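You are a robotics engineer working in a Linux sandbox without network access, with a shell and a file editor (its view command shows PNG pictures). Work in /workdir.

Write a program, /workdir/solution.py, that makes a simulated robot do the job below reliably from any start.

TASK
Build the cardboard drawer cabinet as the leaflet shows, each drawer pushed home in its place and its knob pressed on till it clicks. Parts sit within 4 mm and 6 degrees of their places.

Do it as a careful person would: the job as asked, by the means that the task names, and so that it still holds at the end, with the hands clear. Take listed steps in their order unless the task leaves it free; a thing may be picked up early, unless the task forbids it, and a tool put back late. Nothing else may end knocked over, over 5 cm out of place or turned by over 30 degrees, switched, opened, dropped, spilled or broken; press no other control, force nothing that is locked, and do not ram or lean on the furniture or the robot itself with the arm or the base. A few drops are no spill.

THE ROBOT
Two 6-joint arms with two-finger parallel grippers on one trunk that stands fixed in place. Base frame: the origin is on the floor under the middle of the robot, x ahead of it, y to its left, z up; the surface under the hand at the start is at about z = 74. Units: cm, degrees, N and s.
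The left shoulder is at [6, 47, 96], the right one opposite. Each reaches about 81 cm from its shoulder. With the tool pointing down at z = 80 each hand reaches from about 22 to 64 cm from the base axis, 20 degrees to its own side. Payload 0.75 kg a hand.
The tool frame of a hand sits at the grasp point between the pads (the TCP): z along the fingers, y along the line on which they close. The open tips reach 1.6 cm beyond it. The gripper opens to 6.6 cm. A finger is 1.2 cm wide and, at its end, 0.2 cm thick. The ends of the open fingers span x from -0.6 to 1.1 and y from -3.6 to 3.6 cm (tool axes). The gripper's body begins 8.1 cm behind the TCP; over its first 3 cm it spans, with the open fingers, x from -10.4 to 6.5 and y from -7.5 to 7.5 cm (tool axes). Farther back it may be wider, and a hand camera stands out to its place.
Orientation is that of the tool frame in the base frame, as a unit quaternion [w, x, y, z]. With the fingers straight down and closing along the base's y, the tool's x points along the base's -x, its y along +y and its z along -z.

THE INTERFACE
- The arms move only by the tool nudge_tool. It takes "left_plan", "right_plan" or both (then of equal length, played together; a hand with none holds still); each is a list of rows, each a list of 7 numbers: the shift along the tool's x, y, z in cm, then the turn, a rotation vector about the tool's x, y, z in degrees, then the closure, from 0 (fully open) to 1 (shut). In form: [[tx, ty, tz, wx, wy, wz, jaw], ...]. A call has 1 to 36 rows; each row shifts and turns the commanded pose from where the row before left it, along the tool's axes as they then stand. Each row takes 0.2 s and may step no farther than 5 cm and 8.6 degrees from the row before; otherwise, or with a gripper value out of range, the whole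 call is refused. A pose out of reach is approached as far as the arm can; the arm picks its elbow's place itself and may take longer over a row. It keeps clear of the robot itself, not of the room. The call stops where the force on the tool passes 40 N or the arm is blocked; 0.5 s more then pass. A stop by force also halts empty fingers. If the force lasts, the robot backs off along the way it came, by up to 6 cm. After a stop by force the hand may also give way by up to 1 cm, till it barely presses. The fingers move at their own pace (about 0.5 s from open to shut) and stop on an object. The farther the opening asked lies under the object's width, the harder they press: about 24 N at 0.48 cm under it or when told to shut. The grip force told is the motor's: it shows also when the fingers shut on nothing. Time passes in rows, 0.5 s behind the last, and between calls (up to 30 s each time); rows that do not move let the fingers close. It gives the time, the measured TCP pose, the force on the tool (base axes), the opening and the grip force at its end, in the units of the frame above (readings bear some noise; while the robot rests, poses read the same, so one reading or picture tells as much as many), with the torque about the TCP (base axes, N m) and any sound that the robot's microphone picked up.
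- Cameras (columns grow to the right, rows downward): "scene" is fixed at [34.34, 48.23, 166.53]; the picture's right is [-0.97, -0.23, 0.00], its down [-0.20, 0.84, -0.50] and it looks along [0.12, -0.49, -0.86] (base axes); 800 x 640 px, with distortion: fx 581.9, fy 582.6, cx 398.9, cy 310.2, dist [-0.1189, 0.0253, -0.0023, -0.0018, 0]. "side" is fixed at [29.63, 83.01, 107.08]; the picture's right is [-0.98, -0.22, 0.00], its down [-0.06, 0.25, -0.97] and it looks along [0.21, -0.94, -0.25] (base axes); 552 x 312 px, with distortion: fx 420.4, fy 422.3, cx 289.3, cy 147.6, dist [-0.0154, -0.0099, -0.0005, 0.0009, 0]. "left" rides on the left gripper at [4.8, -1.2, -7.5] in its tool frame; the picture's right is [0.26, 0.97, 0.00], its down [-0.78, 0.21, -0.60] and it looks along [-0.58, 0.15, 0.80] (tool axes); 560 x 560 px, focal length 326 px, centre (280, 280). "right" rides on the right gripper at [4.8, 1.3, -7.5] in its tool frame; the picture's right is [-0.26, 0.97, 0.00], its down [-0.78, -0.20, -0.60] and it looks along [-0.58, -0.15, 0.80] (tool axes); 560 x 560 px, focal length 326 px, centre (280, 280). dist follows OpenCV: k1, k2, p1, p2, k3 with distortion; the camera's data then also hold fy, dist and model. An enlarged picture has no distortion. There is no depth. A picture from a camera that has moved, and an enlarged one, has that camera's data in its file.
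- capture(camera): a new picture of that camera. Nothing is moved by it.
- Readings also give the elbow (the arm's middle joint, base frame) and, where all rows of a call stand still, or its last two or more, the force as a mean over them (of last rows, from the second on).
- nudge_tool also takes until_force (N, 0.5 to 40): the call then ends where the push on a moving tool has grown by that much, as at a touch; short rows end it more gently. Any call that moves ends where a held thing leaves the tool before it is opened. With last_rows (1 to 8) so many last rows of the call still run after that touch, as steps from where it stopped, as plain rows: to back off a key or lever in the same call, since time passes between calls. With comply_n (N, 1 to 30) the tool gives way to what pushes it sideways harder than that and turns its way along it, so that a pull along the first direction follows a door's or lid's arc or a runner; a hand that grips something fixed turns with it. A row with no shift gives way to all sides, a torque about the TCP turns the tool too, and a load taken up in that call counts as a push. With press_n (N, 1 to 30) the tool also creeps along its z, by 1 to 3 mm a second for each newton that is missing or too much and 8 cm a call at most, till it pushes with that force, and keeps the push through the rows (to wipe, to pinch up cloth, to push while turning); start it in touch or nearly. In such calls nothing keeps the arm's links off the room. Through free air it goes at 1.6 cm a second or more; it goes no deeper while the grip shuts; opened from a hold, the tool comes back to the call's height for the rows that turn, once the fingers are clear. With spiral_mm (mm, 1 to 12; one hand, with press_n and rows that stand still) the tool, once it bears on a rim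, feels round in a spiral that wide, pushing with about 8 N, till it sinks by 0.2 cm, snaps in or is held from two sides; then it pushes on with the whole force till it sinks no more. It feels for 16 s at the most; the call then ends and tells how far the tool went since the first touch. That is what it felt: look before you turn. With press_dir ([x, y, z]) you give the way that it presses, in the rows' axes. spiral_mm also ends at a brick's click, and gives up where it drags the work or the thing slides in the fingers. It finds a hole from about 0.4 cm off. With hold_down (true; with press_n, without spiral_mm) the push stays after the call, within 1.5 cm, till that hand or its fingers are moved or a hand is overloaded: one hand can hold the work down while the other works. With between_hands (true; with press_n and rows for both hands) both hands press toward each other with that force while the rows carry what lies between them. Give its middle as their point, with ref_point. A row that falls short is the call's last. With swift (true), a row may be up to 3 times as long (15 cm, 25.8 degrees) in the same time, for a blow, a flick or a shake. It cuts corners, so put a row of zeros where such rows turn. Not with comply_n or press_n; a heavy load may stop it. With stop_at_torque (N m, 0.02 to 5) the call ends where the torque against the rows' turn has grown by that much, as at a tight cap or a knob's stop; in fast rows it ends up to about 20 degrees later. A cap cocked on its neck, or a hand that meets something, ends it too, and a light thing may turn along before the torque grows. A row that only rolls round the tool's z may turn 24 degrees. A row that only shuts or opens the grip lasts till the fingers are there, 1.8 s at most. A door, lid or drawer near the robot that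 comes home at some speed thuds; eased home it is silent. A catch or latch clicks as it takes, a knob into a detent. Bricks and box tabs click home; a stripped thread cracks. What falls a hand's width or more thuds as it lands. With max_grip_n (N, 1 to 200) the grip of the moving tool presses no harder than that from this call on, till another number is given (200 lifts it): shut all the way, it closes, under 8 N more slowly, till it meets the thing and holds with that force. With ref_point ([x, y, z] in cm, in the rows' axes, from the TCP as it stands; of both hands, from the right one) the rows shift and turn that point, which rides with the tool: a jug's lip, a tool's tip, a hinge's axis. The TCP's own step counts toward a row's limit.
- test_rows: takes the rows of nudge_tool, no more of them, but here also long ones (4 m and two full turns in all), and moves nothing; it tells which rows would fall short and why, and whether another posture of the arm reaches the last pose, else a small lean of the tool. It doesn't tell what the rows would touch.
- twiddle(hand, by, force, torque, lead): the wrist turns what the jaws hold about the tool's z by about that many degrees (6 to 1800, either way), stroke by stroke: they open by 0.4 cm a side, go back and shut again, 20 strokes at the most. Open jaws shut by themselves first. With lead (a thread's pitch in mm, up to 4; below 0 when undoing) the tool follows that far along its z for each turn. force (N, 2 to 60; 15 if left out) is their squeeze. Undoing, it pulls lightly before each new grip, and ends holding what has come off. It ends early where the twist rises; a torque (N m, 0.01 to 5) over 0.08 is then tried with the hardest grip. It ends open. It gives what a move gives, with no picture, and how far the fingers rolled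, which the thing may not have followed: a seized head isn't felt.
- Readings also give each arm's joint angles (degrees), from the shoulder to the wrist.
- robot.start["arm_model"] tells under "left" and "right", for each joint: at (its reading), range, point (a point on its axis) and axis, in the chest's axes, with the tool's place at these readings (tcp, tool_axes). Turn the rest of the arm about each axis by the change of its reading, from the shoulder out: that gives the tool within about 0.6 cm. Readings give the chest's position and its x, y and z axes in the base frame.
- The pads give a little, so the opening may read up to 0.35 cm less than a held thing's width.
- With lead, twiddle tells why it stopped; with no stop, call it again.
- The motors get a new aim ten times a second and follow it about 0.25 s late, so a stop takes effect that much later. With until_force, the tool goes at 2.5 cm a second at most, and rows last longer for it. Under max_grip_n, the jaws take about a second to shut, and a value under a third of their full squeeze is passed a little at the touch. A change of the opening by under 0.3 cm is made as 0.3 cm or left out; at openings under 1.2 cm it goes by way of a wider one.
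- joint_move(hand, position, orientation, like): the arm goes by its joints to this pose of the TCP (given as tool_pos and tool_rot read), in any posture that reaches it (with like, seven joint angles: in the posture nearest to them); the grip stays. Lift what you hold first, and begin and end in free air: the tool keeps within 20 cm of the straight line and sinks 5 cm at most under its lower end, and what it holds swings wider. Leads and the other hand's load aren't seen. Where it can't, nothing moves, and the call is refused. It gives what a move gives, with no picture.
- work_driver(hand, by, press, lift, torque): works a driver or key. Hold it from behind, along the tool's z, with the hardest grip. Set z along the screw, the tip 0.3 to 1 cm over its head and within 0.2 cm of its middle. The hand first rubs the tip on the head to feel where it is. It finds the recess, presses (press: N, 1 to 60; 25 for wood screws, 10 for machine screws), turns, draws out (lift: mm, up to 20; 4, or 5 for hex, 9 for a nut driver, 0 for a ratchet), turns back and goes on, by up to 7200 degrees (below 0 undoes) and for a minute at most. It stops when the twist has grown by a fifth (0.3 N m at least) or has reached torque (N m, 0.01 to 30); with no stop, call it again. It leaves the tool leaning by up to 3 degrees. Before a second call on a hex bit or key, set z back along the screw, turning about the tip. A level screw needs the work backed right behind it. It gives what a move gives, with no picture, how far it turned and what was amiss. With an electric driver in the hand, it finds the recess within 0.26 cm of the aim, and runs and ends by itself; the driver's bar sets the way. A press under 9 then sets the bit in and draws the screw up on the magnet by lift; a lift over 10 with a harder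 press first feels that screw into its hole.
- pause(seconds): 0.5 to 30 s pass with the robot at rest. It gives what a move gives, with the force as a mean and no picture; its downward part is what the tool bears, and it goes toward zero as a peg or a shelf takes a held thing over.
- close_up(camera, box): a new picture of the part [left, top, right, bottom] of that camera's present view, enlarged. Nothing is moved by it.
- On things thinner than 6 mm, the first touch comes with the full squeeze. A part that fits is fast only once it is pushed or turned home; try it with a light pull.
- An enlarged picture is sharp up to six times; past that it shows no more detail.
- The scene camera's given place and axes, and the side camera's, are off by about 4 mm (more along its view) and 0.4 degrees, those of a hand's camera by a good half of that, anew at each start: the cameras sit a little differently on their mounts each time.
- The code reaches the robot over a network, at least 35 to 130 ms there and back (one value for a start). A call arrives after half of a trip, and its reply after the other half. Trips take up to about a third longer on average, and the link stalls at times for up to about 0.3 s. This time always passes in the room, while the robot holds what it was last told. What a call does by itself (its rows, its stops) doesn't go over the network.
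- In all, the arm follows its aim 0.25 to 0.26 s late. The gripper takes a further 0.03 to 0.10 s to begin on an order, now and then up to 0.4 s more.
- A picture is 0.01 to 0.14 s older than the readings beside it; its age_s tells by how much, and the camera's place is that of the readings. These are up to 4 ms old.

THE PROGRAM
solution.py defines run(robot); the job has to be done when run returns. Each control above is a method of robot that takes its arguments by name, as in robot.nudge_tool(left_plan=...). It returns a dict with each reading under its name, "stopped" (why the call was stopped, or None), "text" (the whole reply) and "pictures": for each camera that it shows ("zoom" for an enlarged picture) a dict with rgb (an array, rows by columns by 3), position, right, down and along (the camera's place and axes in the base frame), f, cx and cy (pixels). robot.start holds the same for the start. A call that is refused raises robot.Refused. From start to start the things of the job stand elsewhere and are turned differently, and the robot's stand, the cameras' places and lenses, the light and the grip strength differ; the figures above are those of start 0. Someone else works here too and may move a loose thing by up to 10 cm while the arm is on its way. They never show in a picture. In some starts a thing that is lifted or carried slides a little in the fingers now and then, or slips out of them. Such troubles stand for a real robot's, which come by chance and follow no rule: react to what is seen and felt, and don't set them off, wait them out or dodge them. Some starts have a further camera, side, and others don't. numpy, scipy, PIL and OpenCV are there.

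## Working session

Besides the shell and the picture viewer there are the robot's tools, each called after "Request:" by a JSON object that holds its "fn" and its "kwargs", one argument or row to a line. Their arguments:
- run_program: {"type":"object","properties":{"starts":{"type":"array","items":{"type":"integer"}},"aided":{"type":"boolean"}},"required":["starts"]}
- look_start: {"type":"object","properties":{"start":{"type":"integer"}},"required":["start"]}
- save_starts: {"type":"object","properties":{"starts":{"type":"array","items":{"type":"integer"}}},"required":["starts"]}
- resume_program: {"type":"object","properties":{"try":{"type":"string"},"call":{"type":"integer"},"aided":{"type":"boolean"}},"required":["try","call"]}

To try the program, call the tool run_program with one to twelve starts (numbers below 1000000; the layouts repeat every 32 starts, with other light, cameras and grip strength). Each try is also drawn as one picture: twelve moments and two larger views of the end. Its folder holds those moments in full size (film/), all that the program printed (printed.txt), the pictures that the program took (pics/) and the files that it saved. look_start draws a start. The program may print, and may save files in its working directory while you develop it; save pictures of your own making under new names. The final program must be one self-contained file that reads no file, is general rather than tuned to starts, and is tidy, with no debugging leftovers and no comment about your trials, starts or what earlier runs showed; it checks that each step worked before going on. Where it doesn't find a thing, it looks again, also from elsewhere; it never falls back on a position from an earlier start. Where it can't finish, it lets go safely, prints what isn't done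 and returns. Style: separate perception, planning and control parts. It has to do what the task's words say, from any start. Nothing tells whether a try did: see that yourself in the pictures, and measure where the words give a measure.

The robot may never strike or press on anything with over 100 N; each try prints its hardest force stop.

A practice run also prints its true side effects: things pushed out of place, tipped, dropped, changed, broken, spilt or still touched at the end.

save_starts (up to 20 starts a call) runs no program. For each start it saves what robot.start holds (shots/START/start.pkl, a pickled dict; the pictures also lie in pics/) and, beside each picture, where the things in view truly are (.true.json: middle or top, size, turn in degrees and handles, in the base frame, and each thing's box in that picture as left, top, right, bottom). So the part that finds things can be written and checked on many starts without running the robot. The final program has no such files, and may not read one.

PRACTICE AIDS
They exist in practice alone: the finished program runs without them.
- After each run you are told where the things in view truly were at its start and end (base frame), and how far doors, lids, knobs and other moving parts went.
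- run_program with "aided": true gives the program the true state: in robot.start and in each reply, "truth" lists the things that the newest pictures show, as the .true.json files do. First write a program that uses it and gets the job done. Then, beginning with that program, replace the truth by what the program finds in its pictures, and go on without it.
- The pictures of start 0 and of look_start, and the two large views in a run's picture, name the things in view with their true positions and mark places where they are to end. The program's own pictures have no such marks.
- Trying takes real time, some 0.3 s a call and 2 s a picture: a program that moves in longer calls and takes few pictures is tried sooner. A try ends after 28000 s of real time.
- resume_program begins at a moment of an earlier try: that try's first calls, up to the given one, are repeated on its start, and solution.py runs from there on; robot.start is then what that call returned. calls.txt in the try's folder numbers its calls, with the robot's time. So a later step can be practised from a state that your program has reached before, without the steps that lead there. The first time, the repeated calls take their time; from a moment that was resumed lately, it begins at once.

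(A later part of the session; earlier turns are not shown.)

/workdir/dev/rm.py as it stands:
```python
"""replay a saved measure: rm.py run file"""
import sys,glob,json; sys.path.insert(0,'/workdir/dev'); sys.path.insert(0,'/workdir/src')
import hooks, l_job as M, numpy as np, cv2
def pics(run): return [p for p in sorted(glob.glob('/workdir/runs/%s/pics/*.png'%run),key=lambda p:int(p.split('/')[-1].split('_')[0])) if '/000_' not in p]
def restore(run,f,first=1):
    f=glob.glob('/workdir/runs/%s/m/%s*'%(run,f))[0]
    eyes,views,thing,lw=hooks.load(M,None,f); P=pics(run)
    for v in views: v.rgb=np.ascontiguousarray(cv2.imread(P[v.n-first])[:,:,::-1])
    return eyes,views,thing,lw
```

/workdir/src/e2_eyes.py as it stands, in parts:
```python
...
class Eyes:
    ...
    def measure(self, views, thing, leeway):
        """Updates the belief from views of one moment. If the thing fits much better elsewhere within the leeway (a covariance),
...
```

```bash
cd /workdir/dev; tail -1 ../runs/034_start18/log.txt; ls ../runs/034_start18/m | wc -l; ls ../runs/034_start18/o | wc -l; grep -c "^   #" ../runs/034_start18/log.txt; grep "  route" ../runs/034_start18/log.txt | awk '{s+=$NF} END{print "route s",s}'; cat > t45.py <<'EOF'
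from rm import *
import cProfile,pstats,os,time
run='034_start18'
fs=sorted(os.listdir('/workdir/runs/%s/m'%run))[5::25]
items=[restore(run,f) for f in fs]
pr=cProfile.Profile(); t=time.process_time(); pr.enable()
for eyes,views,thing,lw in items: eyes.measure(views,thing,lw)
pr.disable(); print(len(items),time.process_time()-t)
pstats.Stats(pr).sort_stats('tottime').print_stats(12)
EOF
OMP_NUM_THREADS=1 python t45.py | cut -c1-140 | grep -v "^$" | head -22; python t45.py | head -1; nproc; env | grep -i "thread"
```

```text
END t=1959 calls=1443 real=4292
1051
634
3001
route s 19
42 8.971279749
         3144755 function calls (3098966 primitive calls) in 8.965 seconds
   Ordered by: internal time
   List reduced from 390 to 12 due to restriction <12>
   ncalls  tottime  percall  cumtime  percall filename:lineno(function)
    12414    2.195    0.000    2.195    0.000 {method 'reduceat' of 'numpy.ufunc' objects}
     7749    1.265    0.000    4.051    0.001 /workdir/src/a_geometry.py:214(cast)
   214054    1.024    0.000    1.024    0.000 {method 'reduce' of 'numpy.ufunc' objects}
      128    0.725    0.006    1.523    0.012 /workdir/src/c_edges.py:221(best_guesses)
     6485    0.211    0.000    0.211    0.000 {method 'argmax' of 'numpy.ndarray' objects}
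      622    0.203    0.000    0.784    0.001 /workdir/src/a_geometry.py:120(tone)
      278    0.185    0.001    3.531    0.013 /workdir/src/c_edges.py:147(edge_peaks)
      403    0.182    0.000    1.080    0.003 /workdir/src/c_edges.py:42(level)
    19487    0.177    0.000    0.177    0.000 {built-in method numpy._core._multiarray_umath.c_einsum}
       94    0.157    0.002    0.157    0.002 {GaussianBlur}
      278    0.107    0.000    1.951    0.007 /workdir/src/c_edges.py:123(render)
42 18.665335656
2
```

Request:
{"fn": "run_program", "kwargs": {
  "starts": [0],
  "aided": true
}}

```text
start 0: the program ran to its end; ended at 0 s after 0 calls; force stops 0; side effects: none; picture: runs/035_start0/film.png
truly, at the start (base frame, cm): cabinet plinth middle [54.2, -1.8, 75.7], turned 26.0 degrees; cabinet wall middle [53.8, 36.9, 77.4], turned -90.0 degrees; cabinet wall middle [53.8, 33.0, 77.4], turned -90.0 degrees; cabinet wall middle [53.8, 29.1, 77.4], turned -90.0 degrees; cabinet wall middle [53.8, 25.2, 77.4], turned -90.0 degrees; cabinet wall middle [53.8, 21.3, 77.4], turned -90.0 degrees; cabinet wall middle [53.8, 17.4, 77.4], turned -90.0 degrees; cabinet wall middle [53.8, 13.5, 77.4], turned -90.0 degrees; cabinet back middle [63.8, 25.2, 80.5], turned -90.0 degrees; cabinet deck middle [64.1, -28.7, 75.8], turned 102.0 degrees; cabinet roof middle [40.7, 25.2, 76.3], turned -90.0 degrees; wide blue drawer middle [50.9, -39.8, 79.1], turned -88.0 degrees; wide green drawer middle [50.4, -27.8, 79.1], turned -88.0 degrees; narrow red drawer middle [42.6, -34.1, 79.1], turned -88.0 degrees; narrow yellow drawer middle [45.7, -50.2, 78.8], turned -170.0 degrees; narrow white drawer middle [42.3, -23.3, 79.1], turned -127.0 degrees
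truly, at the end (base frame, cm): cabinet plinth middle [54.2, -1.8, 75.7], turned 26.0 degrees; cabinet wall middle [53.8, 36.9, 77.4], turned -90.0 degrees; cabinet wall middle [53.8, 33.0, 77.4], turned -90.0 degrees; cabinet wall middle [53.8, 29.1, 77.4], turned -90.0 degrees; cabinet wall middle [53.8, 25.2, 77.4], turned -90.0 degrees; cabinet wall middle [53.8, 21.3, 77.4], turned -90.0 degrees; cabinet wall middle [53.8, 17.4, 77.4], turned -90.0 degrees; cabinet wall middle [53.8, 13.5, 77.4], turned -90.0 degrees; cabinet back middle [63.8, 25.2, 80.5], turned -90.0 degrees; cabinet deck middle [64.1, -28.7, 75.8], turned 102.0 degrees; cabinet roof middle [40.7, 25.2, 76.3], turned -90.0 degrees; wide blue drawer middle [50.9, -39.8, 79.1], turned -88.0 degrees; wide green drawer middle [50.4, -27.8, 79.1], turned -88.0 degrees; narrow red drawer middle [42.6, -34.1, 79.1], turned -88.0 degrees; narrow yellow drawer middle [45.7, -50.2, 78.8], turned -170.0 degrees; narrow white drawer middle [42.3, -23.3, 79.1], turned -127.0 degrees
{'OPENBLAS_NUM_THREADS': '1', 'OMP_NUM_THREADS': '1'} 1 2 2 2 14928 0.36 0.19 0.28 1/128 14928
```

```bash
cd /workdir; du -sh runs shots dev v start0 2>/dev/null; du -sm runs/* | awk '{split($2,a,"[/_]"); s[a[2]]+=$1} END{for(k in s) print k,s[k]}' | sort | awk '$2>100' | tr '\n' ';'; du -sm runs/034_start18/*/ 
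```

```text
78G	runs
180M	shots
145M	dev
28M	v
1.9M	start0
005 224;006 320;012 297;013 199;014 1954;017 1462;020 7020;021 166;024 490;025 16258;026 909;027 386;030 203;031 18491;032 16433;034 14744;3	runs/034_start18/film/
1160	runs/034_start18/m/
63	runs/034_start18/o/
320	runs/034_start18/pics/
```

```bash
cd /workdir; for r in runs/0[012]*_* runs/030_* runs/031_* runs/032_*; do rm -rf $r/m $r/o; done; for r in runs/034_start{11,13,18,21,23,26}; do rm -rf $r/m; done; df -h /workdir | tail -1; du -sh runs
```

```text
/dev/vda        252G   24G   58G  29% /
22G	runs
```

Request:
{"fn": "run_program", "kwargs": {
  "starts": [9,10,24,25,27,31,67,44,47,48,49,52],
  "aided": true
}}

```text
start 9: the program ran to its end; ended at 2021 s after 1563 calls; force stops 0; side effects: none; picture: runs/036_start9/film.png
truly, at the start (base frame, cm): cabinet plinth middle [52.3, -3.7, 75.7], turned 119.0 degrees; cabinet wall middle [54.1, 37.3, 77.4], turned -88.0 degrees; cabinet wall middle [54.2, 33.4, 77.4], turned -88.0 degrees; cabinet wall middle [54.3, 29.5, 77.4], turned -88.0 degrees; cabinet wall middle [54.4, 25.6, 77.4], turned -88.0 degrees; cabinet wall middle [54.6, 21.7, 77.4], turned -88.0 degrees; cabinet wall middle [54.7, 17.8, 77.4], turned -88.0 degrees; cabinet wall middle [54.8, 13.9, 77.4], turned -88.0 degrees; cabinet back middle [64.4, 25.9, 80.5], turned -88.0 degrees; cabinet deck middle [65.9, -40.3, 75.8], turned -115.0 degrees; cabinet roof middle [41.3, 25.2, 76.3], turned -88.0 degrees; wide blue drawer middle [50.8, -40.8, 79.1], turned -90.0 degrees; wide green drawer middle [50.8, -28.8, 79.1], turned -90.0 degrees; narrow red drawer middle [41.8, -40.8, 79.1], turned -61.0 degrees; narrow yellow drawer middle [45.5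, -50.7, 78.9], turned -169.0 degrees; narrow white drawer middle [42.8, -25.6, 79.1], turned -90.0 degrees
truly, at the end (base frame, cm): cabinet plinth middle [49.8, -1.8, 75.7], turned -90.0 degrees; cabinet wall middle [49.6, -11.4, 85.0], turned 91.0 degrees; cabinet wall middle [49.5, -4.9, 85.0], turned -90.0 degrees; cabinet wall middle [49.5, 1.4, 85.0], turned -89.0 degrees; cabinet wall middle [49.4, 7.9, 85.0], turned -90.0 degrees; cabinet wall middle [49.4, -11.4, 78.8], turned 90.0 degrees; cabinet wall middle [49.3, -1.8, 78.8], turned -90.0 degrees; cabinet wall middle [49.2, 7.8, 78.8], turned -89.0 degrees; cabinet back middle [54.4, -1.8, 81.9], turned -89.0 degrees; cabinet deck middle [49.2, -1.8, 82.1], turned -89.0 degrees; cabinet roof middle [49.9, -1.7, 88.8], turned -90.0 degrees; wide blue drawer middle [48.7, 3.1, 78.6], turned -90.0 degrees; wide green drawer middle [48.7, -6.5, 78.6], turned -89.0 degrees; narrow red drawer middle [48.8, 4.6, 84.8], turned -90.0 degrees; narrow yellow drawer middle [48.6, -1.7, 84.8], turned -89.0 degrees; narrow white drawer middle [48.7, -8.3, 84.8], turned -90.0 degrees
The cabinet is built.

start 10: the program ran to its end; ended at 1663 s after 1246 calls; force stops 0; side effects: none; picture: runs/036_start10/film.png
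truly, at the start (base frame, cm): cabinet plinth middle [53.7, -11.2, 75.7], turned -64.0 degrees; cabinet wall middle [49.0, 31.9, 77.4], turned -88.0 degrees; cabinet wall middle [49.1, 28.0, 77.4], turned -88.0 degrees; cabinet wall middle [49.2, 24.1, 77.4], turned -88.0 degrees; cabinet wall middle [49.4, 20.2, 77.4], turned -88.0 degrees; cabinet wall middle [49.5, 16.3, 77.4], turned -88.0 degrees; cabinet wall middle [49.6, 12.4, 77.4], turned -88.0 degrees; cabinet wall middle [49.8, 8.5, 77.4], turned -88.0 degrees; cabinet back middle [59.4, 20.6, 80.5], turned -88.0 degrees; cabinet deck middle [57.4, -41.4, 75.8], turned -92.0 degrees; cabinet roof middle [36.2, 19.8, 76.3], turned -88.0 degrees; wide blue drawer middle [43.8, -46.6, 79.1], turned -93.0 degrees; wide green drawer middle [44.5, -34.7, 79.1], turned -93.0 degrees; narrow red drawer middle [36.1, -40.2, 79.1], turned -93.0 degrees; narrow yellow drawer middle [36.6, -52.2, 79.1], turned -94.0 degrees; narrow white drawer middle [36.1, -23.7, 78.9], turned -155.0 degrees
truly, at the end (base frame, cm): cabinet plinth middle [48.7, -6.1, 75.7], turned -101.0 degrees; cabinet wall middle [46.5, -15.4, 85.0], turned -100.0 degrees; cabinet wall middle [47.7, -9.1, 85.0], turned -100.0 degrees; cabinet wall middle [48.8, -2.8, 85.0], turned -100.0 degrees; cabinet wall middle [50.0, 3.5, 85.0], turned -100.0 degrees; cabinet wall middle [46.4, -15.4, 78.8], turned 79.0 degrees; cabinet wall middle [48.2, -6.0, 78.8], turned -101.0 degrees; cabinet wall middle [50.1, 3.4, 78.8], turned -101.0 degrees; cabinet back middle [53.1, -6.8, 81.9], turned -100.0 degrees; cabinet deck middle [48.0, -5.9, 82.1], turned -100.0 degrees; cabinet roof middle [48.6, -6.0, 88.8], turned -100.0 degrees; wide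 blue drawer middle [48.4, -1.0, 78.6], turned -101.0 degrees; wide green drawer middle [46.7, -10.5, 78.6], turned -101.0 degrees; narrow red drawer middle [48.6, 0.5, 84.8], turned -100.0 degrees; narrow yellow drawer middle [47.5, -5.8, 84.8], turned -100.0 degrees; narrow white drawer middle [46.3, -12.1, 84.8], turned -100.0 degrees
Could not fit the red drawer this time: the red drawer does not lie as it seemed to
The cabinet is built.

start 24: the program ran to its end; ended at 1849 s after 1461 calls; force stops 0; side effects: none; picture: runs/036_start24/film.png
truly, at the start (base frame, cm): cabinet plinth middle [48.5, -5.8, 75.7], turned -95.0 degrees; cabinet wall middle [43.7, 36.0, 77.4], turned -88.0 degrees; cabinet wall middle [43.8, 32.1, 77.4], turned -88.0 degrees; cabinet wall middle [44.0, 28.2, 77.4], turned -88.0 degrees; cabinet wall middle [44.2, 24.3, 77.4], turned -88.0 degrees; cabinet wall middle [44.3, 20.4, 77.4], turned -88.0 degrees; cabinet wall middle [44.5, 16.5, 77.4], turned -88.0 degrees; cabinet wall middle [44.6, 12.6, 77.4], turned -88.0 degrees; cabinet back middle [54.1, 24.7, 80.5], turned -88.0 degrees; cabinet deck middle [51.2, -40.6, 75.8], turned -80.0 degrees; cabinet roof middle [31.0, 23.7, 76.3], turned -88.0 degrees; wide blue drawer middle [40.8, -40.8, 79.1], turned -90.0 degrees; wide green drawer middle [40.8, -28.8, 79.1], turned -90.0 degrees; narrow red drawer middle [25.9, -32.5, 79.1], turned 103.0 degrees; narrow yellow drawer middle [32.8, -44.0, 79.1], turned -90.0 degrees; narrow white drawer middle [26.7, -18.6, 78.9], turned -111.0 degrees
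truly, at the end (base frame, cm): cabinet plinth middle [48.6, -5.8, 75.7], turned -95.0 degrees; cabinet wall middle [47.3, -15.2, 85.0], turned -95.0 degrees; cabinet wall middle [47.9, -8.8, 85.0], turned -95.0 degrees; cabinet wall middle [48.4, -2.5, 85.0], turned -95.0 degrees; cabinet wall middle [49.0, 3.9, 85.0], turned -95.0 degrees; cabinet wall middle [47.2, -15.3, 78.8], turned -95.0 degrees; cabinet wall middle [48.1, -5.7, 78.8], turned -95.0 degrees; cabinet wall middle [48.9, 3.9, 78.8], turned -95.0 degrees; cabinet back middle [53.1, -6.2, 81.9], turned -95.0 degrees; cabinet deck middle [47.9, -5.6, 82.1], turned -95.0 degrees; cabinet roof middle [48.6, -5.7, 88.8], turned -95.0 degrees; wide blue drawer middle [47.8, -1.0, 78.6], turned -96.0 degrees; wide green drawer middle [47.0, -10.4, 78.6], turned -95.0 degrees; narrow red drawer middle [48.0, 0.8, 84.8], turned -95.0 degrees; narrow yellow drawer middle [47.5, -5.5, 84.8], turned -95.0 degrees; narrow white drawer middle [46.9, -12.0, 84.8], turned -95.0 degrees
The cabinet is built.

start 25: the program ran to its end; ended at 1854 s after 1387 calls; force stops 2, the hardest at 40 N; side effects: cab knob1 is still touched; picture: runs/036_start25/film.png
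truly, at the start (base frame, cm): cabinet plinth middle [53.4, -11.0, 75.7], turned -141.0 degrees; cabinet wall middle [49.8, 31.5, 77.4], turned -93.0 degrees; cabinet wall middle [49.6, 27.6, 77.4], turned -93.0 degrees; cabinet wall middle [49.4, 23.7, 77.4], turned -93.0 degrees; cabinet wall middle [49.2, 19.8, 77.4], turned -93.0 degrees; cabinet wall middle [49.1, 15.9, 77.4], turned -93.0 degrees; cabinet wall middle [48.9, 12.1, 77.4], turned -93.0 degrees; cabinet wall middle [48.7, 8.2, 77.4], turned -93.0 degrees; cabinet back middle [59.2, 19.4, 80.5], turned -93.0 degrees; cabinet deck middle [59.6, -47.2, 75.8], turned 104.0 degrees; cabinet roof middle [37.3, 24.9, 76.3], turned 87.0 degrees; wide blue drawer middle [45.8, -45.8, 79.1], turned -90.0 degrees; wide green drawer middle [45.8, -33.8, 79.1], turned -90.0 degrees; narrow red drawer middle [37.4, -42.4, 79.1], turned 28.0 degrees; narrow yellow drawer middle [36.4, -52.1, 79.1], turned -129.0 degrees; narrow white drawer middle [37.8, -30.6, 79.1], turned -90.0 degrees
truly, at the end (base frame, cm): cabinet plinth middle [49.3, -7.4, 75.7], turned -90.0 degrees; cabinet wall middle [48.8, -17.0, 85.0], turned -90.0 degrees; cabinet wall middle [48.8, -10.6, 85.0], turned -90.0 degrees; cabinet wall middle [48.7, -4.2, 85.0], turned -90.0 degrees; cabinet wall middle [48.7, 2.2, 85.0], turned -90.0 degrees; cabinet wall middle [49.0, -17.0, 78.8], turned 90.0 degrees; cabinet wall middle [48.9, -7.4, 78.8], turned 90.0 degrees; cabinet wall middle [48.9, 2.2, 78.8], turned -90.0 degrees; cabinet back middle [53.8, -7.3, 81.9], turned -90.0 degrees; cabinet deck middle [48.5, -7.4, 82.1], turned -90.0 degrees; cabinet roof middle [31.8, -14.7, 75.9], turned -21.0 degrees; wide blue drawer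 middle [48.0, -2.6, 78.6], turned -92.0 degrees; wide green drawer middle [48.0, -12.1, 78.6], turned -90.0 degrees; narrow red drawer middle [46.6, -0.9, 84.8], turned -89.0 degrees; narrow yellow drawer middle [47.8, -7.5, 84.8], turned -90.0 degrees; narrow white drawer middle [47.5, -13.6, 84.8], turned -90.0 degrees
Could not fit the blue knob this time: the hand does not stay on the roof
Could not fit the blue knob this time: the hand does not stay on the roof
Could not fit the blue knob this time: the hand does not stay on the roof
Could not fit the blue knob this time: the right arm was stopped: stopped in row 2 (right hand): the force on the tool passed its limit at 40 N (the readings are from after the stop); the commanded pose is now the measured one
Could not fit the blue knob this time: the right arm was stopped: stopped in row 12 (right hand): the force on the tool passed its limit at 40 N (the readings are from after the stop); the commanded pose is now the measured one
Could not fit the blue knob this time: the knob is not to be seen in the right hand
Could not fit the blue knob this time: the hand does not stay on the roof
Could not fit the blue knob this time: the hand does not stay on the roof

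start 27: the program ran to its end; ended at 1974 s after 1453 calls; force stops 0; side effects: none; picture: runs/036_start27/film.png
truly, at the start (base frame, cm): cabinet plinth middle [55.2, -6.1, 75.7], turned 16.0 degrees; cabinet wall middle [53.5, 36.6, 77.4], turned -89.0 degrees; cabinet wall middle [53.6, 32.7, 77.4], turned -89.0 degrees; cabinet wall middle [53.6, 28.8, 77.4], turned -89.0 degrees; cabinet wall middle [53.7, 24.9, 77.4], turned -89.0 degrees; cabinet wall middle [53.7, 21.0, 77.4], turned -89.0 degrees; cabinet wall middle [53.8, 17.1, 77.4], turned -89.0 degrees; cabinet wall middle [53.8, 13.2, 77.4], turned -89.0 degrees; cabinet back middle [63.7, 25.0, 80.5], turned -89.0 degrees; cabinet deck middle [60.8, -34.1, 75.8], turned -86.0 degrees; cabinet roof middle [40.5, 24.7, 76.3], turned -89.0 degrees; wide blue drawer middle [51.1, -40.7, 79.1], turned -86.0 degrees; wide green drawer middle [50.3, -28.7, 79.1], turned -86.0 degrees; narrow red drawer middle [42.7, -35.2, 79.1], turned -86.0 degrees; narrow yellow drawer middle [43.3, -44.4, 79.1], turned -86.0 degrees; narrow white drawer middle [42.6, -27.2, 79.1], turned 135.0 degrees
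truly, at the end (base frame, cm): cabinet plinth middle [47.9, -3.2, 75.7], turned -101.0 degrees; cabinet wall middle [45.7, -12.6, 85.0], turned -101.0 degrees; cabinet wall middle [46.9, -6.3, 85.0], turned -101.0 degrees; cabinet wall middle [48.1, 0.0, 85.0], turned -101.0 degrees; cabinet wall middle [49.3, 6.3, 85.0], turned -101.0 degrees; cabinet wall middle [45.6, -12.6, 78.8], turned 79.0 degrees; cabinet wall middle [47.4, -3.1, 78.8], turned -101.0 degrees; cabinet wall middle [49.2, 6.3, 78.8], turned -101.0 degrees; cabinet back middle [52.3, -4.1, 81.9], turned -101.0 degrees; cabinet deck middle [47.2, -3.1, 82.1], turned -101.0 degrees; cabinet roof middle [47.9, -3.3, 88.8], turned -101.0 degrees; wide blue drawer middle [47.7, 1.8, 78.6], turned -102.0 degrees; wide green drawer middle [45.9, -7.7, 78.6], turned -101.0 degrees; narrow red drawer middle [48.0, 3.4, 84.8], turned -102.0 degrees; narrow yellow drawer middle [46.9, -2.9, 84.8], turned -101.0 degrees; narrow white drawer middle [45.7, -9.2, 84.8], turned -101.0 degrees
The cabinet is built.

start 31: the program ran to its end; ended at 1504 s after 1164 calls; force stops 0; side effects: none; picture: runs/036_start31/film.png
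truly, at the start (base frame, cm): cabinet plinth middle [54.0, -2.2, 75.7], turned -115.0 degrees; cabinet wall middle [48.8, 36.9, 77.4], turned -90.0 degrees; cabinet wall middle [48.8, 33.0, 77.4], turned -90.0 degrees; cabinet wall middle [48.8, 29.1, 77.4], turned -90.0 degrees; cabinet wall middle [48.8, 25.2, 77.4], turned -90.0 degrees; cabinet wall middle [48.8, 21.3, 77.4], turned -90.0 degrees; cabinet wall middle [48.8, 17.4, 77.4], turned -90.0 degrees; cabinet wall middle [48.8, 13.5, 77.4], turned -90.0 degrees; cabinet back middle [58.8, 25.2, 80.5], turned -90.0 degrees; cabinet deck middle [55.9, -34.8, 75.8], turned -90.0 degrees; cabinet roof middle [35.7, 25.2, 76.3], turned -90.0 degrees; wide blue drawer middle [43.6, -41.8, 79.1], turned -2.0 degrees; wide green drawer middle [45.8, -28.8, 79.1], turned -90.0 degrees; narrow red drawer middle [37.8, -34.8, 79.1], turned -90.0 degrees; narrow yellow drawer middle [43.5, -56.4, 76.5], turned -105.0 degrees; narrow white drawer middle [36.4, -18.9, 78.9], turned -47.0 degrees
truly, at the end (base frame, cm): cabinet plinth middle [48.6, -2.9, 75.7], turned -100.0 degrees; cabinet wall middle [45.8, -12.9, 85.0], turned -102.0 degrees; cabinet wall middle [47.4, -6.7, 85.0], turned -102.0 degrees; cabinet wall middle [48.5, -0.4, 85.0], turned 78.0 degrees; cabinet wall middle [49.2, 6.8, 84.4], turned -100.0 degrees; cabinet wall middle [46.3, -12.6, 78.8], turned -100.0 degrees; cabinet wall middle [48.2, -2.9, 78.8], turned -101.0 degrees; cabinet wall middle [49.7, 6.6, 78.8], turned -100.0 degrees; cabinet back middle [53.0, -3.8, 81.9], turned -100.0 degrees; cabinet deck middle [46.2, -9.7, 82.1], turned -102.0 degrees; cabinet roof middle [29.7, -3.2, 75.8], turned -132.0 degrees; wide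 blue drawer middle [48.2, 2.0, 78.6], turned -100.0 degrees; wide green drawer middle [46.1, -7.4, 78.6], turned -102.0 degrees; narrow red drawer middle [50.4, 2.8, 80.8], turned -100.0 degrees; narrow yellow drawer middle [43.5, -56.4, 76.5], turned -105.0 degrees; narrow white drawer middle [32.0, -14.4, 76.5], turned -50.0 degrees
Could not fit the deck this time: the deck has slipped out of the right hand
Could not fit the deck this time: the deck does not sit in its place
Could not fit the red drawer this time: the red drawer does not sit in its place
Could not fit the red drawer this time: the red drawer does not sit in its place
Could not fit the red drawer this time: the red drawer does not sit in its place
Could not fit the red drawer this time: the red drawer does not sit in its place
Could not fit the red drawer this time: the red drawer does not sit in its place
Could not fit the red drawer this time: the red drawer does not sit in its place
Could not fit the red drawer this time: the red drawer does not sit in its place
Could not fit the red drawer this time: the red drawer does not sit in its place

start 67: the program ran to its end; ended at 532 s after 386 calls; force stops 0; side effects: none; picture: runs/036_start67/film.png
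truly, at the start (base frame, cm): cabinet plinth middle [47.0, -4.0, 75.7], turned 168.0 degrees; cabinet wall middle [47.1, 36.2, 77.4], turned -92.0 degrees; cabinet wall middle [47.0, 32.3, 77.4], turned -92.0 degrees; cabinet wall middle [46.8, 28.4, 77.4], turned -92.0 degrees; cabinet wall middle [46.6, 24.5, 77.4], turned -92.0 degrees; cabinet wall middle [46.5, 20.6, 77.4], turned -92.0 degrees; cabinet wall middle [46.3, 16.7, 77.4], turned -92.0 degrees; cabinet wall middle [46.1, 12.8, 77.4], turned -92.0 degrees; cabinet back middle [56.6, 24.0, 80.5], turned -92.0 degrees; cabinet deck middle [61.2, -34.6, 75.8], turned 167.0 degrees; cabinet roof middle [33.5, 25.0, 76.3], turned -92.0 degrees; wide blue drawer middle [45.8, -40.8, 79.1], turned -90.0 degrees; wide green drawer middle [45.8, -28.8, 79.1], turned -90.0 degrees; narrow red drawer middle [36.6, -30.6, 79.1], turned 12.0 degrees; narrow yellow drawer middle [37.8, -44.0, 79.1], turned -90.0 degrees; narrow white drawer middle [35.5, -14.0, 76.5], turned 104.0 degrees
truly, at the end (base frame, cm): cabinet plinth middle [47.8, -3.0, 75.7], turned -100.0 degrees; cabinet wall middle [46.7, 36.2, 77.4], turned -92.0 degrees; cabinet wall middle [46.9, -6.1, 85.0], turned -100.0 degrees; cabinet wall middle [48.0, 0.2, 85.0], turned -100.0 degrees; cabinet wall middle [49.2, 6.5, 85.0], turned -100.0 degrees; cabinet wall middle [45.7, -12.4, 78.8], turned -100.0 degrees; cabinet wall middle [47.5, -2.9, 78.8], turned -100.0 degrees; cabinet wall middle [49.1, 6.5, 78.8], turned -100.0 degrees; cabinet back middle [52.3, -3.8, 81.9], turned -100.0 degrees; cabinet deck middle [47.2, -2.9, 82.1], turned -100.0 degrees; cabinet roof middle [33.3, 24.9, 76.3], turned -91.0 degrees; wide blue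 drawer middle [45.8, -40.8, 79.1], turned -90.0 degrees; wide green drawer middle [45.8, -28.8, 79.1], turned -90.0 degrees; narrow red drawer middle [36.6, -30.6, 79.1], turned 12.0 degrees; narrow yellow drawer middle [37.8, -44.0, 79.1], turned -90.0 degrees; narrow white drawer middle [35.5, -14.0, 76.5], turned 104.0 degrees
Could not fit the upper wall 4 this time: the wall does not lie as it seemed to
 g
    r=f(self,*a,**k)
  File "/workdir/dev/built35.py", line 2876, in find_rack
    self.eyes.find_rack(panels, tiles + views, area)
    ~~~~~~~~~~~~~~~~~~~^^^^^^^^^^^^^^^^^^^^^^^^^^^^^
  File "/workdir/dev/built35.py", line 1785, in find_rack
    find = Search(views, self.world.table, self.world.obstacles(panels) + self.world.phantoms).find(Rack([panel.slot for panel in panels]), *area)
  File "/workdir/dev/built35.py", line 1577, in find
    guesses = np.concatenate([self.guesses(model, rest, low, high, 5) for rest in model.stable_rests])
ValueError: need at least one array to concatenate

start 44: the program ran to its end; ended at 1890 s after 1484 calls; force stops 0; side effects: none; picture: runs/036_start44/film.png
truly, at the start (base frame, cm): cabinet plinth middle [51.9, -4.7, 75.7], turned -139.0 degrees; cabinet wall middle [51.8, 35.8, 77.4], turned -87.0 degrees; cabinet wall middle [52.0, 31.9, 77.4], turned -87.0 degrees; cabinet wall middle [52.2, 28.0, 77.4], turned -87.0 degrees; cabinet wall middle [52.4, 24.2, 77.4], turned -87.0 degrees; cabinet wall middle [52.6, 20.3, 77.4], turned -87.0 degrees; cabinet wall middle [52.8, 16.4, 77.4], turned -87.0 degrees; cabinet wall middle [53.0, 12.5, 77.4], turned -87.0 degrees; cabinet back middle [62.4, 24.7, 80.5], turned -87.0 degrees; cabinet deck middle [65.5, -42.2, 75.8], turned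 -78.0 degrees; cabinet roof middle [39.3, 23.5, 76.3], turned -87.0 degrees; wide blue drawer middle [50.8, -40.8, 79.1], turned -90.0 degrees; wide green drawer middle [50.8, -28.8, 79.1], turned -90.0 degrees; narrow red drawer middle [42.8, -34.8, 79.1], turned -90.0 degrees; narrow yellow drawer middle [44.0, -55.9, 76.5], turned -89.0 degrees; narrow white drawer middle [42.8, -25.6, 79.1], turned -90.0 degrees
truly, at the end (base frame, cm): cabinet plinth middle [48.2, -3.4, 75.7], turned -98.0 degrees; cabinet wall middle [46.5, -12.7, 85.0], turned -99.0 degrees; cabinet wall middle [47.4, -6.4, 85.0], turned -99.0 degrees; cabinet wall middle [48.4, -0.1, 85.0], turned -99.0 degrees; cabinet wall middle [49.3, 6.3, 85.0], turned -99.0 degrees; cabinet wall middle [46.3, -12.8, 78.8], turned 81.0 degrees; cabinet wall middle [47.7, -3.3, 78.8], turned -99.0 degrees; cabinet wall middle [49.1, 6.2, 78.8], turned -99.0 degrees; cabinet back middle [52.7, -4.0, 81.9], turned -98.0 degrees; cabinet deck middle [47.6, -3.2, 82.1], turned -98.0 degrees; cabinet roof middle [48.3, -3.3, 88.8], turned -99.0 degrees; wide blue drawer middle [47.8, 1.6, 78.6], turned -98.0 degrees; wide green drawer middle [46.2, -8.0, 78.6], turned -99.0 degrees; narrow red drawer middle [48.0, 3.1, 84.8], turned -99.0 degrees; narrow yellow drawer middle [47.1, -3.2, 84.8], turned -99.0 degrees; narrow white drawer middle [46.2, -9.5, 84.8], turned -99.0 degrees
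Could not fit the red drawer this time: the red drawer does not go in as it is held
Could not fit the red drawer this time: the red drawer does not go in as it is held
The cabinet is built.

start 47: the program ran to its end; ended at 1894 s after 1397 calls; force stops 0; side effects: cab drawer blue broken; cab knob2 is still touched; picture: runs/036_start47/film.png
truly, at the start (base frame, cm): cabinet plinth middle [55.2, -2.0, 75.7], turned 95.0 degrees; cabinet wall middle [49.0, 37.5, 77.4], turned -88.0 degrees; cabinet wall middle [49.2, 33.6, 77.4], turned -88.0 degrees; cabinet wall middle [49.4, 29.7, 77.4], turned -88.0 degrees; cabinet wall middle [49.5, 25.8, 77.4], turned -88.0 degrees; cabinet wall middle [49.7, 21.9, 77.4], turned -88.0 degrees; cabinet wall middle [49.9, 18.0, 77.4], turned -88.0 degrees; cabinet wall middle [50.1, 14.1, 77.4], turned -88.0 degrees; cabinet back middle [59.5, 26.3, 80.5], turned -88.0 degrees; cabinet deck middle [62.1, -38.0, 75.5], turned 179.0 degrees; cabinet roof middle [36.8, 27.9, 76.3], turned -90.0 degrees; wide blue drawer middle [45.8, -40.8, 79.1], turned -90.0 degrees; wide green drawer middle [45.8, -28.8, 79.1], turned -90.0 degrees; narrow red drawer middle [37.8, -34.8, 79.1], turned -90.0 degrees; narrow yellow drawer middle [37.8, -44.0, 79.1], turned -90.0 degrees; narrow white drawer middle [32.9, -12.9, 76.5], turned 93.0 degrees
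truly, at the end (base frame, cm): cabinet plinth middle [51.4, -2.7, 75.7], turned -91.0 degrees; cabinet wall middle [51.2, -11.5, 85.6], turned -91.0 degrees; cabinet wall middle [51.2, -5.1, 85.2], turned -91.0 degrees; cabinet wall middle [51.4, 1.3, 84.8], turned -91.0 degrees; cabinet wall middle [51.5, 7.7, 84.3], turned -91.0 degrees; cabinet wall middle [50.6, -12.2, 78.8], turned -91.0 degrees; cabinet wall middle [51.0, -2.5, 78.8], turned -91.0 degrees; cabinet wall middle [51.2, 8.5, 78.9], turned -91.0 degrees; cabinet back middle [56.1, -2.7, 81.9], turned -91.0 degrees; cabinet deck middle [51.0, -2.2, 82.1], turned -91.0 degrees; cabinet roof middle [51.5, -1.5, 89.1], turned -93.0 degrees; wide blue drawer middle [50.3, 2.3, 78.3], turned -92.0 degrees; wide green drawer middle [49.9, -7.6, 78.6], turned -91.0 degrees; narrow red drawer middle [50.6, 4.4, 84.3], turned -93.0 degrees; narrow yellow drawer middle [50.1, -1.9, 84.8], turned -91.0 degrees; narrow white drawer middle [50.0, -8.4, 85.2], turned -93.0 degrees
Could not fit the red knob this time: the knob is not to be seen in the right hand
Could not fit the red knob this time: the cabinet is not where it was
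Could not fit the red knob this time: the cabinet is nowhere to be seen
Could not fit the red knob this time: the cabinet is nowhere to be seen
Could not fit the red knob this time: the cabinet is nowhere to be seen
Could not fit the red knob this time: the cabinet is nowhere to be seen
Could not fit the red knob this time: the cabinet is nowhere to be seen
Could not fit the red knob this time: the cabinet is nowhere to be seen

start 48: the program ran to its end; ended at 1884 s after 1397 calls; force stops 0; side effects: none; picture: runs/036_start48/film.png
truly, at the start (base frame, cm): cabinet plinth middle [51.9, -4.4, 75.7], turned 161.0 degrees; cabinet wall middle [48.8, 36.9, 77.4], turned -90.0 degrees; cabinet wall middle [48.8, 33.0, 77.4], turned -90.0 degrees; cabinet wall middle [48.8, 29.1, 77.4], turned -90.0 degrees; cabinet wall middle [48.8, 25.2, 77.4], turned -90.0 degrees; cabinet wall middle [48.8, 21.3, 77.4], turned -90.0 degrees; cabinet wall middle [48.8, 17.4, 77.4], turned -90.0 degrees; cabinet wall middle [48.8, 13.5, 77.4], turned -90.0 degrees; cabinet back middle [58.8, 25.2, 80.5], turned -90.0 degrees; cabinet deck middle [56.0, -30.1, 75.8], turned 83.0 degrees; cabinet roof middle [35.7, 25.2, 76.3], turned -90.0 degrees; wide blue drawer middle [45.8, -40.8, 79.1], turned -90.0 degrees; wide green drawer middle [45.8, -28.8, 79.1], turned -90.0 degrees; narrow red drawer middle [36.4, -33.4, 79.1], turned -104.0 degrees; narrow yellow drawer middle [37.8, -44.0, 79.1], turned -90.0 degrees; narrow white drawer middle [39.8, -12.8, 76.5], turned -90.0 degrees
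truly, at the end (base frame, cm): cabinet plinth middle [50.8, -2.6, 75.7], turned -90.0 degrees; cabinet wall middle [50.4, -12.2, 85.0], turned -90.0 degrees; cabinet wall middle [50.4, -5.8, 85.0], turned -90.0 degrees; cabinet wall middle [50.4, 0.6, 85.0], turned -90.0 degrees; cabinet wall middle [50.5, 7.0, 85.0], turned -90.0 degrees; cabinet wall middle [50.3, -12.2, 78.8], turned -90.0 degrees; cabinet wall middle [50.3, -2.6, 78.8], turned -90.0 degrees; cabinet wall middle [50.4, 7.0, 78.8], turned -90.0 degrees; cabinet back middle [55.3, -2.7, 81.9], turned -90.0 degrees; cabinet deck middle [50.2, -2.6, 82.1], turned -90.0 degrees; cabinet roof middle [50.7, -2.6, 88.8], turned -90.0 degrees; wide blue drawer middle [49.7, 2.3, 78.6], turned -90.0 degrees; wide green drawer middle [49.7, -7.3, 78.6], turned -90.0 degrees; narrow red drawer middle [49.6, 3.8, 84.8], turned -90.0 degrees; narrow yellow drawer middle [49.6, -2.6, 84.8], turned -90.0 degrees; narrow white drawer middle [49.5, -8.9, 84.8], turned -90.0 degrees
Could not fit the green knob this time: the knob does not lie as it seemed to
Could not fit the green knob this time: there is no way to move the knob
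The cabinet is built.

start 49: the program ran to its end; ended at 2257 s after 1679 calls; force stops 0; side effects: none; picture: runs/036_start49/film.png
truly, at the start (base frame, cm): cabinet plinth middle [51.8, -7.9, 75.7], turned 115.0 degrees; cabinet wall middle [48.8, 31.9, 77.4], turned -90.0 degrees; cabinet wall middle [48.8, 28.0, 77.4], turned -90.0 degrees; cabinet wall middle [48.8, 24.1, 77.4], turned -90.0 degrees; cabinet wall middle [48.8, 20.2, 77.4], turned -90.0 degrees; cabinet wall middle [48.8, 16.3, 77.4], turned -90.0 degrees; cabinet wall middle [48.8, 12.4, 77.4], turned -90.0 degrees; cabinet wall middle [48.8, 8.5, 77.4], turned -90.0 degrees; cabinet back middle [58.8, 20.2, 80.5], turned -90.0 degrees; cabinet deck middle [58.4, -44.5, 75.8], turned 104.0 degrees; cabinet roof middle [35.7, 20.2, 76.3], turned -90.0 degrees; wide blue drawer middle [45.8, -45.8, 79.1], turned -90.0 degrees; wide green drawer middle [45.8, -33.8, 79.1], turned -90.0 degrees; narrow red drawer middle [37.8, -39.8, 79.1], turned -90.0 degrees; narrow yellow drawer middle [38.0, -53.7, 79.1], turned -113.0 degrees; narrow white drawer middle [37.8, -30.6, 79.1], turned -90.0 degrees
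truly, at the end (base frame, cm): cabinet plinth middle [49.8, -7.1, 75.7], turned -90.0 degrees; cabinet wall middle [49.3, -16.7, 85.0], turned -90.0 degrees; cabinet wall middle [49.3, -10.3, 85.0], turned -90.0 degrees; cabinet wall middle [49.4, -3.9, 85.0], turned -90.0 degrees; cabinet wall middle [49.4, 2.5, 85.0], turned -90.0 degrees; cabinet wall middle [49.3, -16.7, 78.8], turned 90.0 degrees; cabinet wall middle [49.3, -7.1, 78.8], turned 90.0 degrees; cabinet wall middle [49.3, 2.5, 78.8], turned -90.0 degrees; cabinet back middle [54.4, -7.1, 81.9], turned -90.0 degrees; cabinet deck middle [49.1, -7.1, 82.1], turned -90.0 degrees; cabinet roof middle [49.9, -7.0, 88.8], turned -90.0 degrees; wide blue drawer middle [48.8, -2.3, 78.6], turned -90.0 degrees; wide green drawer middle [48.7, -11.9, 78.6], turned -90.0 degrees; narrow red drawer middle [48.8, -0.7, 84.8], turned -90.0 degrees; narrow yellow drawer middle [48.5, -7.2, 84.8], turned -90.0 degrees; narrow white drawer middle [48.8, -13.3, 84.8], turned -90.0 degrees
Could not fit the roof this time: the roof does not go in
Could not fit the blue drawer this time: the blue drawer does not lie as it seemed to
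Could not fit the red drawer this time: the red drawer racks the cabinet
The cabinet is built.

start 52: the program ran to its end; ended at 2028 s after 1522 calls; force stops 0; side effects: cab knob3 is still touched; picture: runs/036_start52/film.png
truly, at the start (base frame, cm): cabinet plinth middle [51.8, -7.0, 75.7], turned -73.0 degrees; cabinet wall middle [49.8, 37.2, 77.4], turned -99.0 degrees; cabinet wall middle [49.2, 33.3, 77.4], turned -99.0 degrees; cabinet wall middle [48.6, 29.5, 77.4], turned -99.0 degrees; cabinet wall middle [48.0, 25.6, 77.4], turned -99.0 degrees; cabinet wall middle [47.5, 21.8, 77.4], turned -99.0 degrees; cabinet wall middle [46.9, 17.9, 77.4], turned -99.0 degrees; cabinet wall middle [46.3, 14.0, 77.4], turned -99.0 degrees; cabinet back middle [57.9, 24.1, 80.5], turned -99.0 degrees; cabinet deck middle [60.7, -38.2, 75.8], turned -39.0 degrees; cabinet roof middle [35.3, 34.5, 76.3], turned -91.0 degrees; wide blue drawer middle [44.8, -41.2, 79.1], turned -91.0 degrees; wide green drawer middle [45.1, -29.2, 79.1], turned -91.0 degrees; narrow red drawer middle [36.9, -35.0, 79.1], turned -91.0 degrees; narrow yellow drawer middle [36.4, -49.0, 79.1], turned -165.0 degrees; narrow white drawer middle [38.5, -22.5, 79.1], turned 2.0 degrees
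truly, at the end (base frame, cm): cabinet plinth middle [49.2, -3.5, 75.7], turned -92.0 degrees; cabinet wall middle [51.4, -13.1, 85.0], turned -91.0 degrees; cabinet wall middle [51.5, -6.7, 85.0], turned -91.0 degrees; cabinet wall middle [51.5, -0.3, 85.0], turned -90.0 degrees; cabinet wall middle [51.6, 6.1, 85.0], turned -90.0 degrees; cabinet wall middle [48.6, -13.0, 78.8], turned -92.0 degrees; cabinet wall middle [49.2, -3.5, 78.8], turned -92.0 degrees; cabinet wall middle [49.6, 6.1, 78.8], turned -92.0 degrees; cabinet back middle [59.6, -4.0, 78.4], turned -93.0 degrees; cabinet deck middle [51.3, -3.5, 82.1], turned -91.0 degrees; cabinet roof middle [60.4, -0.3, 76.3], turned -92.0 degrees; wide blue drawer middle [48.0, 1.4, 78.6], turned -90.0 degrees; wide green drawer middle [47.2, -8.2, 78.6], turned -92.0 degrees; narrow red drawer middle [50.8, 2.8, 84.8], turned -90.0 degrees; narrow yellow drawer middle [50.7, -3.5, 84.8], turned -91.0 degrees; narrow white drawer middle [48.2, -9.7, 84.8], turned -91.0 degrees
Could not fit the white drawer this time: the white drawer does not sit in its place
Could not fit the white drawer this time: the cabinet is not where it was
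Could not fit the white drawer this time: the right hand does not see the white drawer
Could not fit the white drawer this time: the right hand does not see the white drawer
Could not fit the white drawer this time: the white drawer does not go in as it is held
Could not fit the white drawer this time: the cabinet is not where it was
Could not push the white drawer home this time: no hand can push the white drawer home
Could not push the white drawer home this time: no hand can push the white drawer home
Could not push the white drawer home this time: no hand can push the white drawer home
Could not fit the blue knob this time: the hand does not stay on the roof
Could not fit the blue knob this time: the hand does not stay on the roof
Could not fit the blue knob this time: the hand does not stay on the roof
Could not fit the blue knob this time: the hand does not stay on the roof
Could not fit the blue knob this time: the hand does not stay on the roof
Could not fit the blue knob this time: the hand does not stay on the roof
Could not fit the blue knob this time: the hand does not stay on the roof
Could not fit the blue knob this time: the hand does not stay on the roof
```

```bash
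cd /workdir; tail -3 /tmp/load.txt; sed -n 20p /tmp/load.txt; grep -n "^==\|TRUTH" runs/036_start25/log.txt | sed 's/wall\[[^;]*; //g' | cut -c1-250 | sed -n '21,38p'
```

```text
20:59:40 1.14 1.22 1.33 2/150 15456 cpu 3286228 0 178883 10469940 8208 0 7066 95195 0 0
21:01:40 0.40 0.94 1.22 2/144 15480 cpu 3291640 0 179166 10487977 8235 0 7083 95420 0 0
21:03:40 0.14 0.67 1.08 2/130 15512 cpu 3292919 0 179328 10510458 8262 0 7090 95466 0 0
20:21:40 1.04 1.05 1.73 4/182 15321 cpu 3109193 0 172593 10198160 8072 0 6813 94626 0 0
955:== upper wall 4 t=611 call=443 real=1491
1059:  TRUTH plinth [49.6, -7.2, 75.7] -90.0 back[0.1 4.5 7.9] y0 t0; deck[ 0.  -0.9  8.1] y0 t0
1061:== roof t=681 call=496 real=1624
1165:  TRUTH plinth [49.6, -7.2, 75.7] -90.0 back[0.1 4.5 7.9] y0 t0; deck[ 0.  -0.9  8.1] y0 t0; roof[ 0.1  0.  14.8] y0 t0
1167:== blue drawer t=776 call=558 real=1774
1318:  TRUTH plinth [49.6, -7.2, 75.7] -90.0 back[0.1 4.5 7.9] y0 t0; deck[ 0.  -0.9  8.1] y0 t0; roof[ 0.1  0.  14.8] y0 t0; blue[-4.9 -3.8  4.6] y-1 t90
1320:== push blue drawer home t=822 call=604 real=1859
1445:  TRUTH plinth [49.6, -7.2, 75.7] -90.0 back[0.1 4.5 7.9] y0 t0; deck[ 0.  -0.9  8.1] y-1 t0; roof[ 0.1  0.1 14.8] y-1 t0; blue[-4.9 -1.2  4.6] y-1 t90
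1447:== green drawer t=860 call=629 real=1923
1624:  TRUTH plinth [49.6, -7.2, 75.7] -90.0 back[0.1 4.5 7.9] y0 t0; deck[ 0.  -0.9  8.1] y-1 t0; roof[ 0.1  0.1 14.8] y-1 t0; blue[-4.9 -1.2  4.6] y-1 t90; green[ 4.7 -3.9  4.6] y-1 t90
1626:== push green drawer home t=952 call=702 real=2240
1712:  TRUTH plinth [49.6, -7.2, 75.7] -90.0 back[0.1 4.5 7.9] y0 t0; deck[ 0.  -0.8  8.1] y0 t0; roof[ 0.1  0.1 14.8] y-1 t0; blue[-4.9 -1.2  4.6] y-1 t90; green[ 4.7 -1.2  4.6] y0 t90
1714:== red drawer t=978 call=722 real=2318
1891:  TRUTH plinth [49.6, -7.2, 75.7] -90.0 back[0.1 4.5 7.9] y0 t0; deck[ 0.  -0.8  8.1] y0 t0; roof[ 0.1  0.1 14.8] y-1 t0; blue[-4.9 -1.2  4.6] y-1 t90; green[ 4.7 -1.2  4.6] y0 t90; red[-6.4 -3.9 10.8] y0 t90
1893:== push red drawer home t=1043 call=776 real=2548
1977:  TRUTH plinth [49.6, -7.2, 75.7] -90.0 back[0.1 4.6 7.9] y0 t0; deck[ 0.  -0.8  8.1] y-1 t0; roof[ 0.1  0.1 14.8] y-1 t0; blue[-4.9 -1.2  4.6] y-1 t90; green[ 4.7 -1.2  4.6] y0 t90; red[-6.4 -1.1 10.8] y0 t90
1979:== yellow drawer t=1075 call=800 real=2633
2213:  TRUTH plinth [49.6, -7.2, 75.7] -90.0 back[0.1 4.6 7.9] y0 t0; deck[ 0.  -0.8  8.1] y-1 t0; roof[ 0.1  0.1 14.8] y-1 t0; blue[-4.9 -1.2  4.6] y-1 t90; green[ 4.7 -1.2  4.6] y0 t90; red[-6.4 -1.1 10.8] y0 t90; yellow[-0.2 -3.9 10.8] y-1 t90
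```

```bash
cd /workdir; awk '/^== blue knob/{n++} n==1' runs/036_start25/log.txt | grep -v "^   #\|settle" | sed 's/wall\[[^;]*; //g' | cut -c1-190 | head -40; grep -B3 -m1 "^== blue knob" runs/036_start25/log.txt | sed 's/wall\[[^;]*; //g' | cut -c1-300
```

```text
== blue knob t=1253 call=953 real=3143
  route pick r w1.72 tilt41 c0.9 | fit r w1.72 tilt45 c0.9 0.3s
 clear_way knob blue knob t=1253 call=953 real=3144
  route pick r w1.72 tilt41 c0.9 | fit r w1.72 tilt45 c0.9 0.4s
 pick knob  t=1253 call=953 real=3144
  close_on right knob  t=1270 call=962 real=3165
    shut 1.62 of 1.72 off [-0.03 -0.   -0.1 ]
  route fit r w1.72 tilt47 c1.2 0.2s
 fit knob blue knob  t=1273 call=965 real=3173
  post_watcher  knob  t=1282 call=967 real=3190
    watcher ['left', 'right'] [46. 15. 98.]
   advance from [ 0.11 -0.68 -0.02  0.  ] call=987
   advanced to [ 0.05 -0.56 -0.02  0.  ] turn [ 1.3 -0.6 -0.3] short 0.58 asked [ 0.11 -0.36 -0.02]
    bear left lead [ 0.   0.9  0.7 -0.   0.4 -0. ] moved [ 0.01 -0.01 -0.03] turned [-0.  -0.1 -0.1] F [-0.8, 0.9, 10.4]
    bear left lead [ 0.   2.2  1.8 -0.1  0.9 -0. ] moved [-0.01 -0.01 -0.09] turned [ 0.3 -0.3 -0.2] F [-0.6, 1.0, 21.8]
    bear right lead [-1.1 -0.1 -0.1 -0.5  0.1 -0. ] moved [ 0.34 -0.18  0.09] turned [-0.1  0.3  0.1] F [-1.4, 4.1, -5.1]
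    bear right lead [-1.8 -0.1 -0.2 -0.9  0.1 -0. ] moved [ 0.35 -0.16  0.13] turned [-0.   0.3  0. ] F [-4.6, -1.5, -3.2]
    bear right lead [-2.6 -0.1 -0.3 -1.2  0.2 -0. ] moved [ 0.42 -0.16  0.24] turned [-0.1  0.5  0.1] F [-5.7, 0.6, -4.0]
    bear right lead [-3.3 -0.2 -0.4 -1.6  0.2 -0. ] moved [ 0.44 -0.16  0.27] turned [-0.1  0.5  0.1] F [-5.3, 0.7, -4.0]
    bear right lead [-4.  -0.2 -0.4 -2.   0.3 -0. ] moved [ 0.45 -0.17  0.3 ] turned [-0.1  0.6  0.1] F [-5.1, 0.5, -5.0]
    bear right lead [-4.8 -0.2 -0.5 -2.3  0.3 -0. ] moved [ 0.46 -0.17  0.33] turned [-0.1  0.6  0.1] F [-5.4, 0.7, -3.7]
    bear right lead [-5.5 -0.3 -0.6 -2.7  0.3 -0. ] moved [ 0.46 -0.13  0.36] turned [-0.1  0.6  0.2] F [-4.6, 2.2, -3.9]
    bear right lead [0. 0. 0. 0. 0. 0.] moved [-1.12  0.43 -0.27] turned [ 0.1 -1.   0.4] F [0.7, -6.1, 1.1]
    bear left lead [0. 0. 0. 0. 0. 0.] moved [ 0.06 -0.13  0.1 ] turned [-0.  -0.6  0. ] F [2.8, -3.3, 0.3]
  post_watcher  knob  t=1328 call=1007 real=3336
    watcher ['left', 'right'] [46. 15. 98.]
      surprise 25
      surprise 41
   advance from [-0.64 -2.3   0.92  0.  ] call=1014
   advanced to [-1.55 -5.53 -0.64  0.  ] turn [-0.6  4.7 -0.3] short 5.60 asked [ 0.   -2.36  0.  ]
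   t=1342 right   right hand out of reach, approached as far as the arm can: row 1 (row 1: the arm would meet the robot's body; short by 1.7 cm and 1.0 degrees)
      surprise 32
      surprise 30
   advance from [-0.05 -0.54 -0.06  0.  ] call=1050
   advanced to [-0.09 -0.66 -0.06  0.  ] turn [-0.3 -1.3 -0.3] short 0.67 asked [-0.05 -0.36 -0.06]
   advance from [ 0.   -0.49  0.01  0.  ] call=1076
   advanced to [ 0.03 -0.47 -0.02  0.  ] turn [ 0.  -0.2  0.2] short 0.47 asked [ 0.   -0.36  0.01]
    bear left lead [0.  0.9 0.7 0.  0.4 0. ] moved [-0.04  0.06 -0.05] turned [ 0.4  0.1 -0.4] F [-1.9, 1.5, 12.1]
    bear left lead [-0.   2.2  1.8  0.1  0.9  0. ] moved [-0.06  0.15 -0.08] turned [ 0.3  0.3 -0.4] F [2.9, -3.8, 23.2]
    bear right lead [-1.1 -0.1 -0.1 -0.6  0.1 -0. ] moved [ 0.7  -0.39  0.22] turned [-0.3  0.4  0.1] F [0.9, 4.2, -4.2]
    built at [ 6.31 -4.96  3.3 ]
  TRUTH plinth [49.6, -7.2, 75.7] -90.0 back[0.1 4.6 7.9] y0 t0; deck[ 0.  -0.8  8.1] y-1 t0; roof[ 0.1  0.1 14.8] y-1 t0; blue[-4.9 -1.2  4.6] y-1 t90; green[ 4.7 -1.2  4.6] y0 t90; red[-6.4 -1.1 10.8] y0 t90; yellow[-0.1 -1.2 10.8] y0 t90; white[ 6.3 -1.2 10.8] y-1 t90
  BELIEF deck[-0.01 -0.09 -0.02] back[ 0.02  0.1  -0.01] yellow[-0.13 -0.06  0.08] white[-0.12 -0.09  0.11] green[-0.06 -0.17  0.07] red[ 0.   -0.02  0.05] blue[-0.11 -0.16  0.13] roof[ 0.07  0.14 -0.01]
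== blue knob t=1253 call=953 real=3143
```

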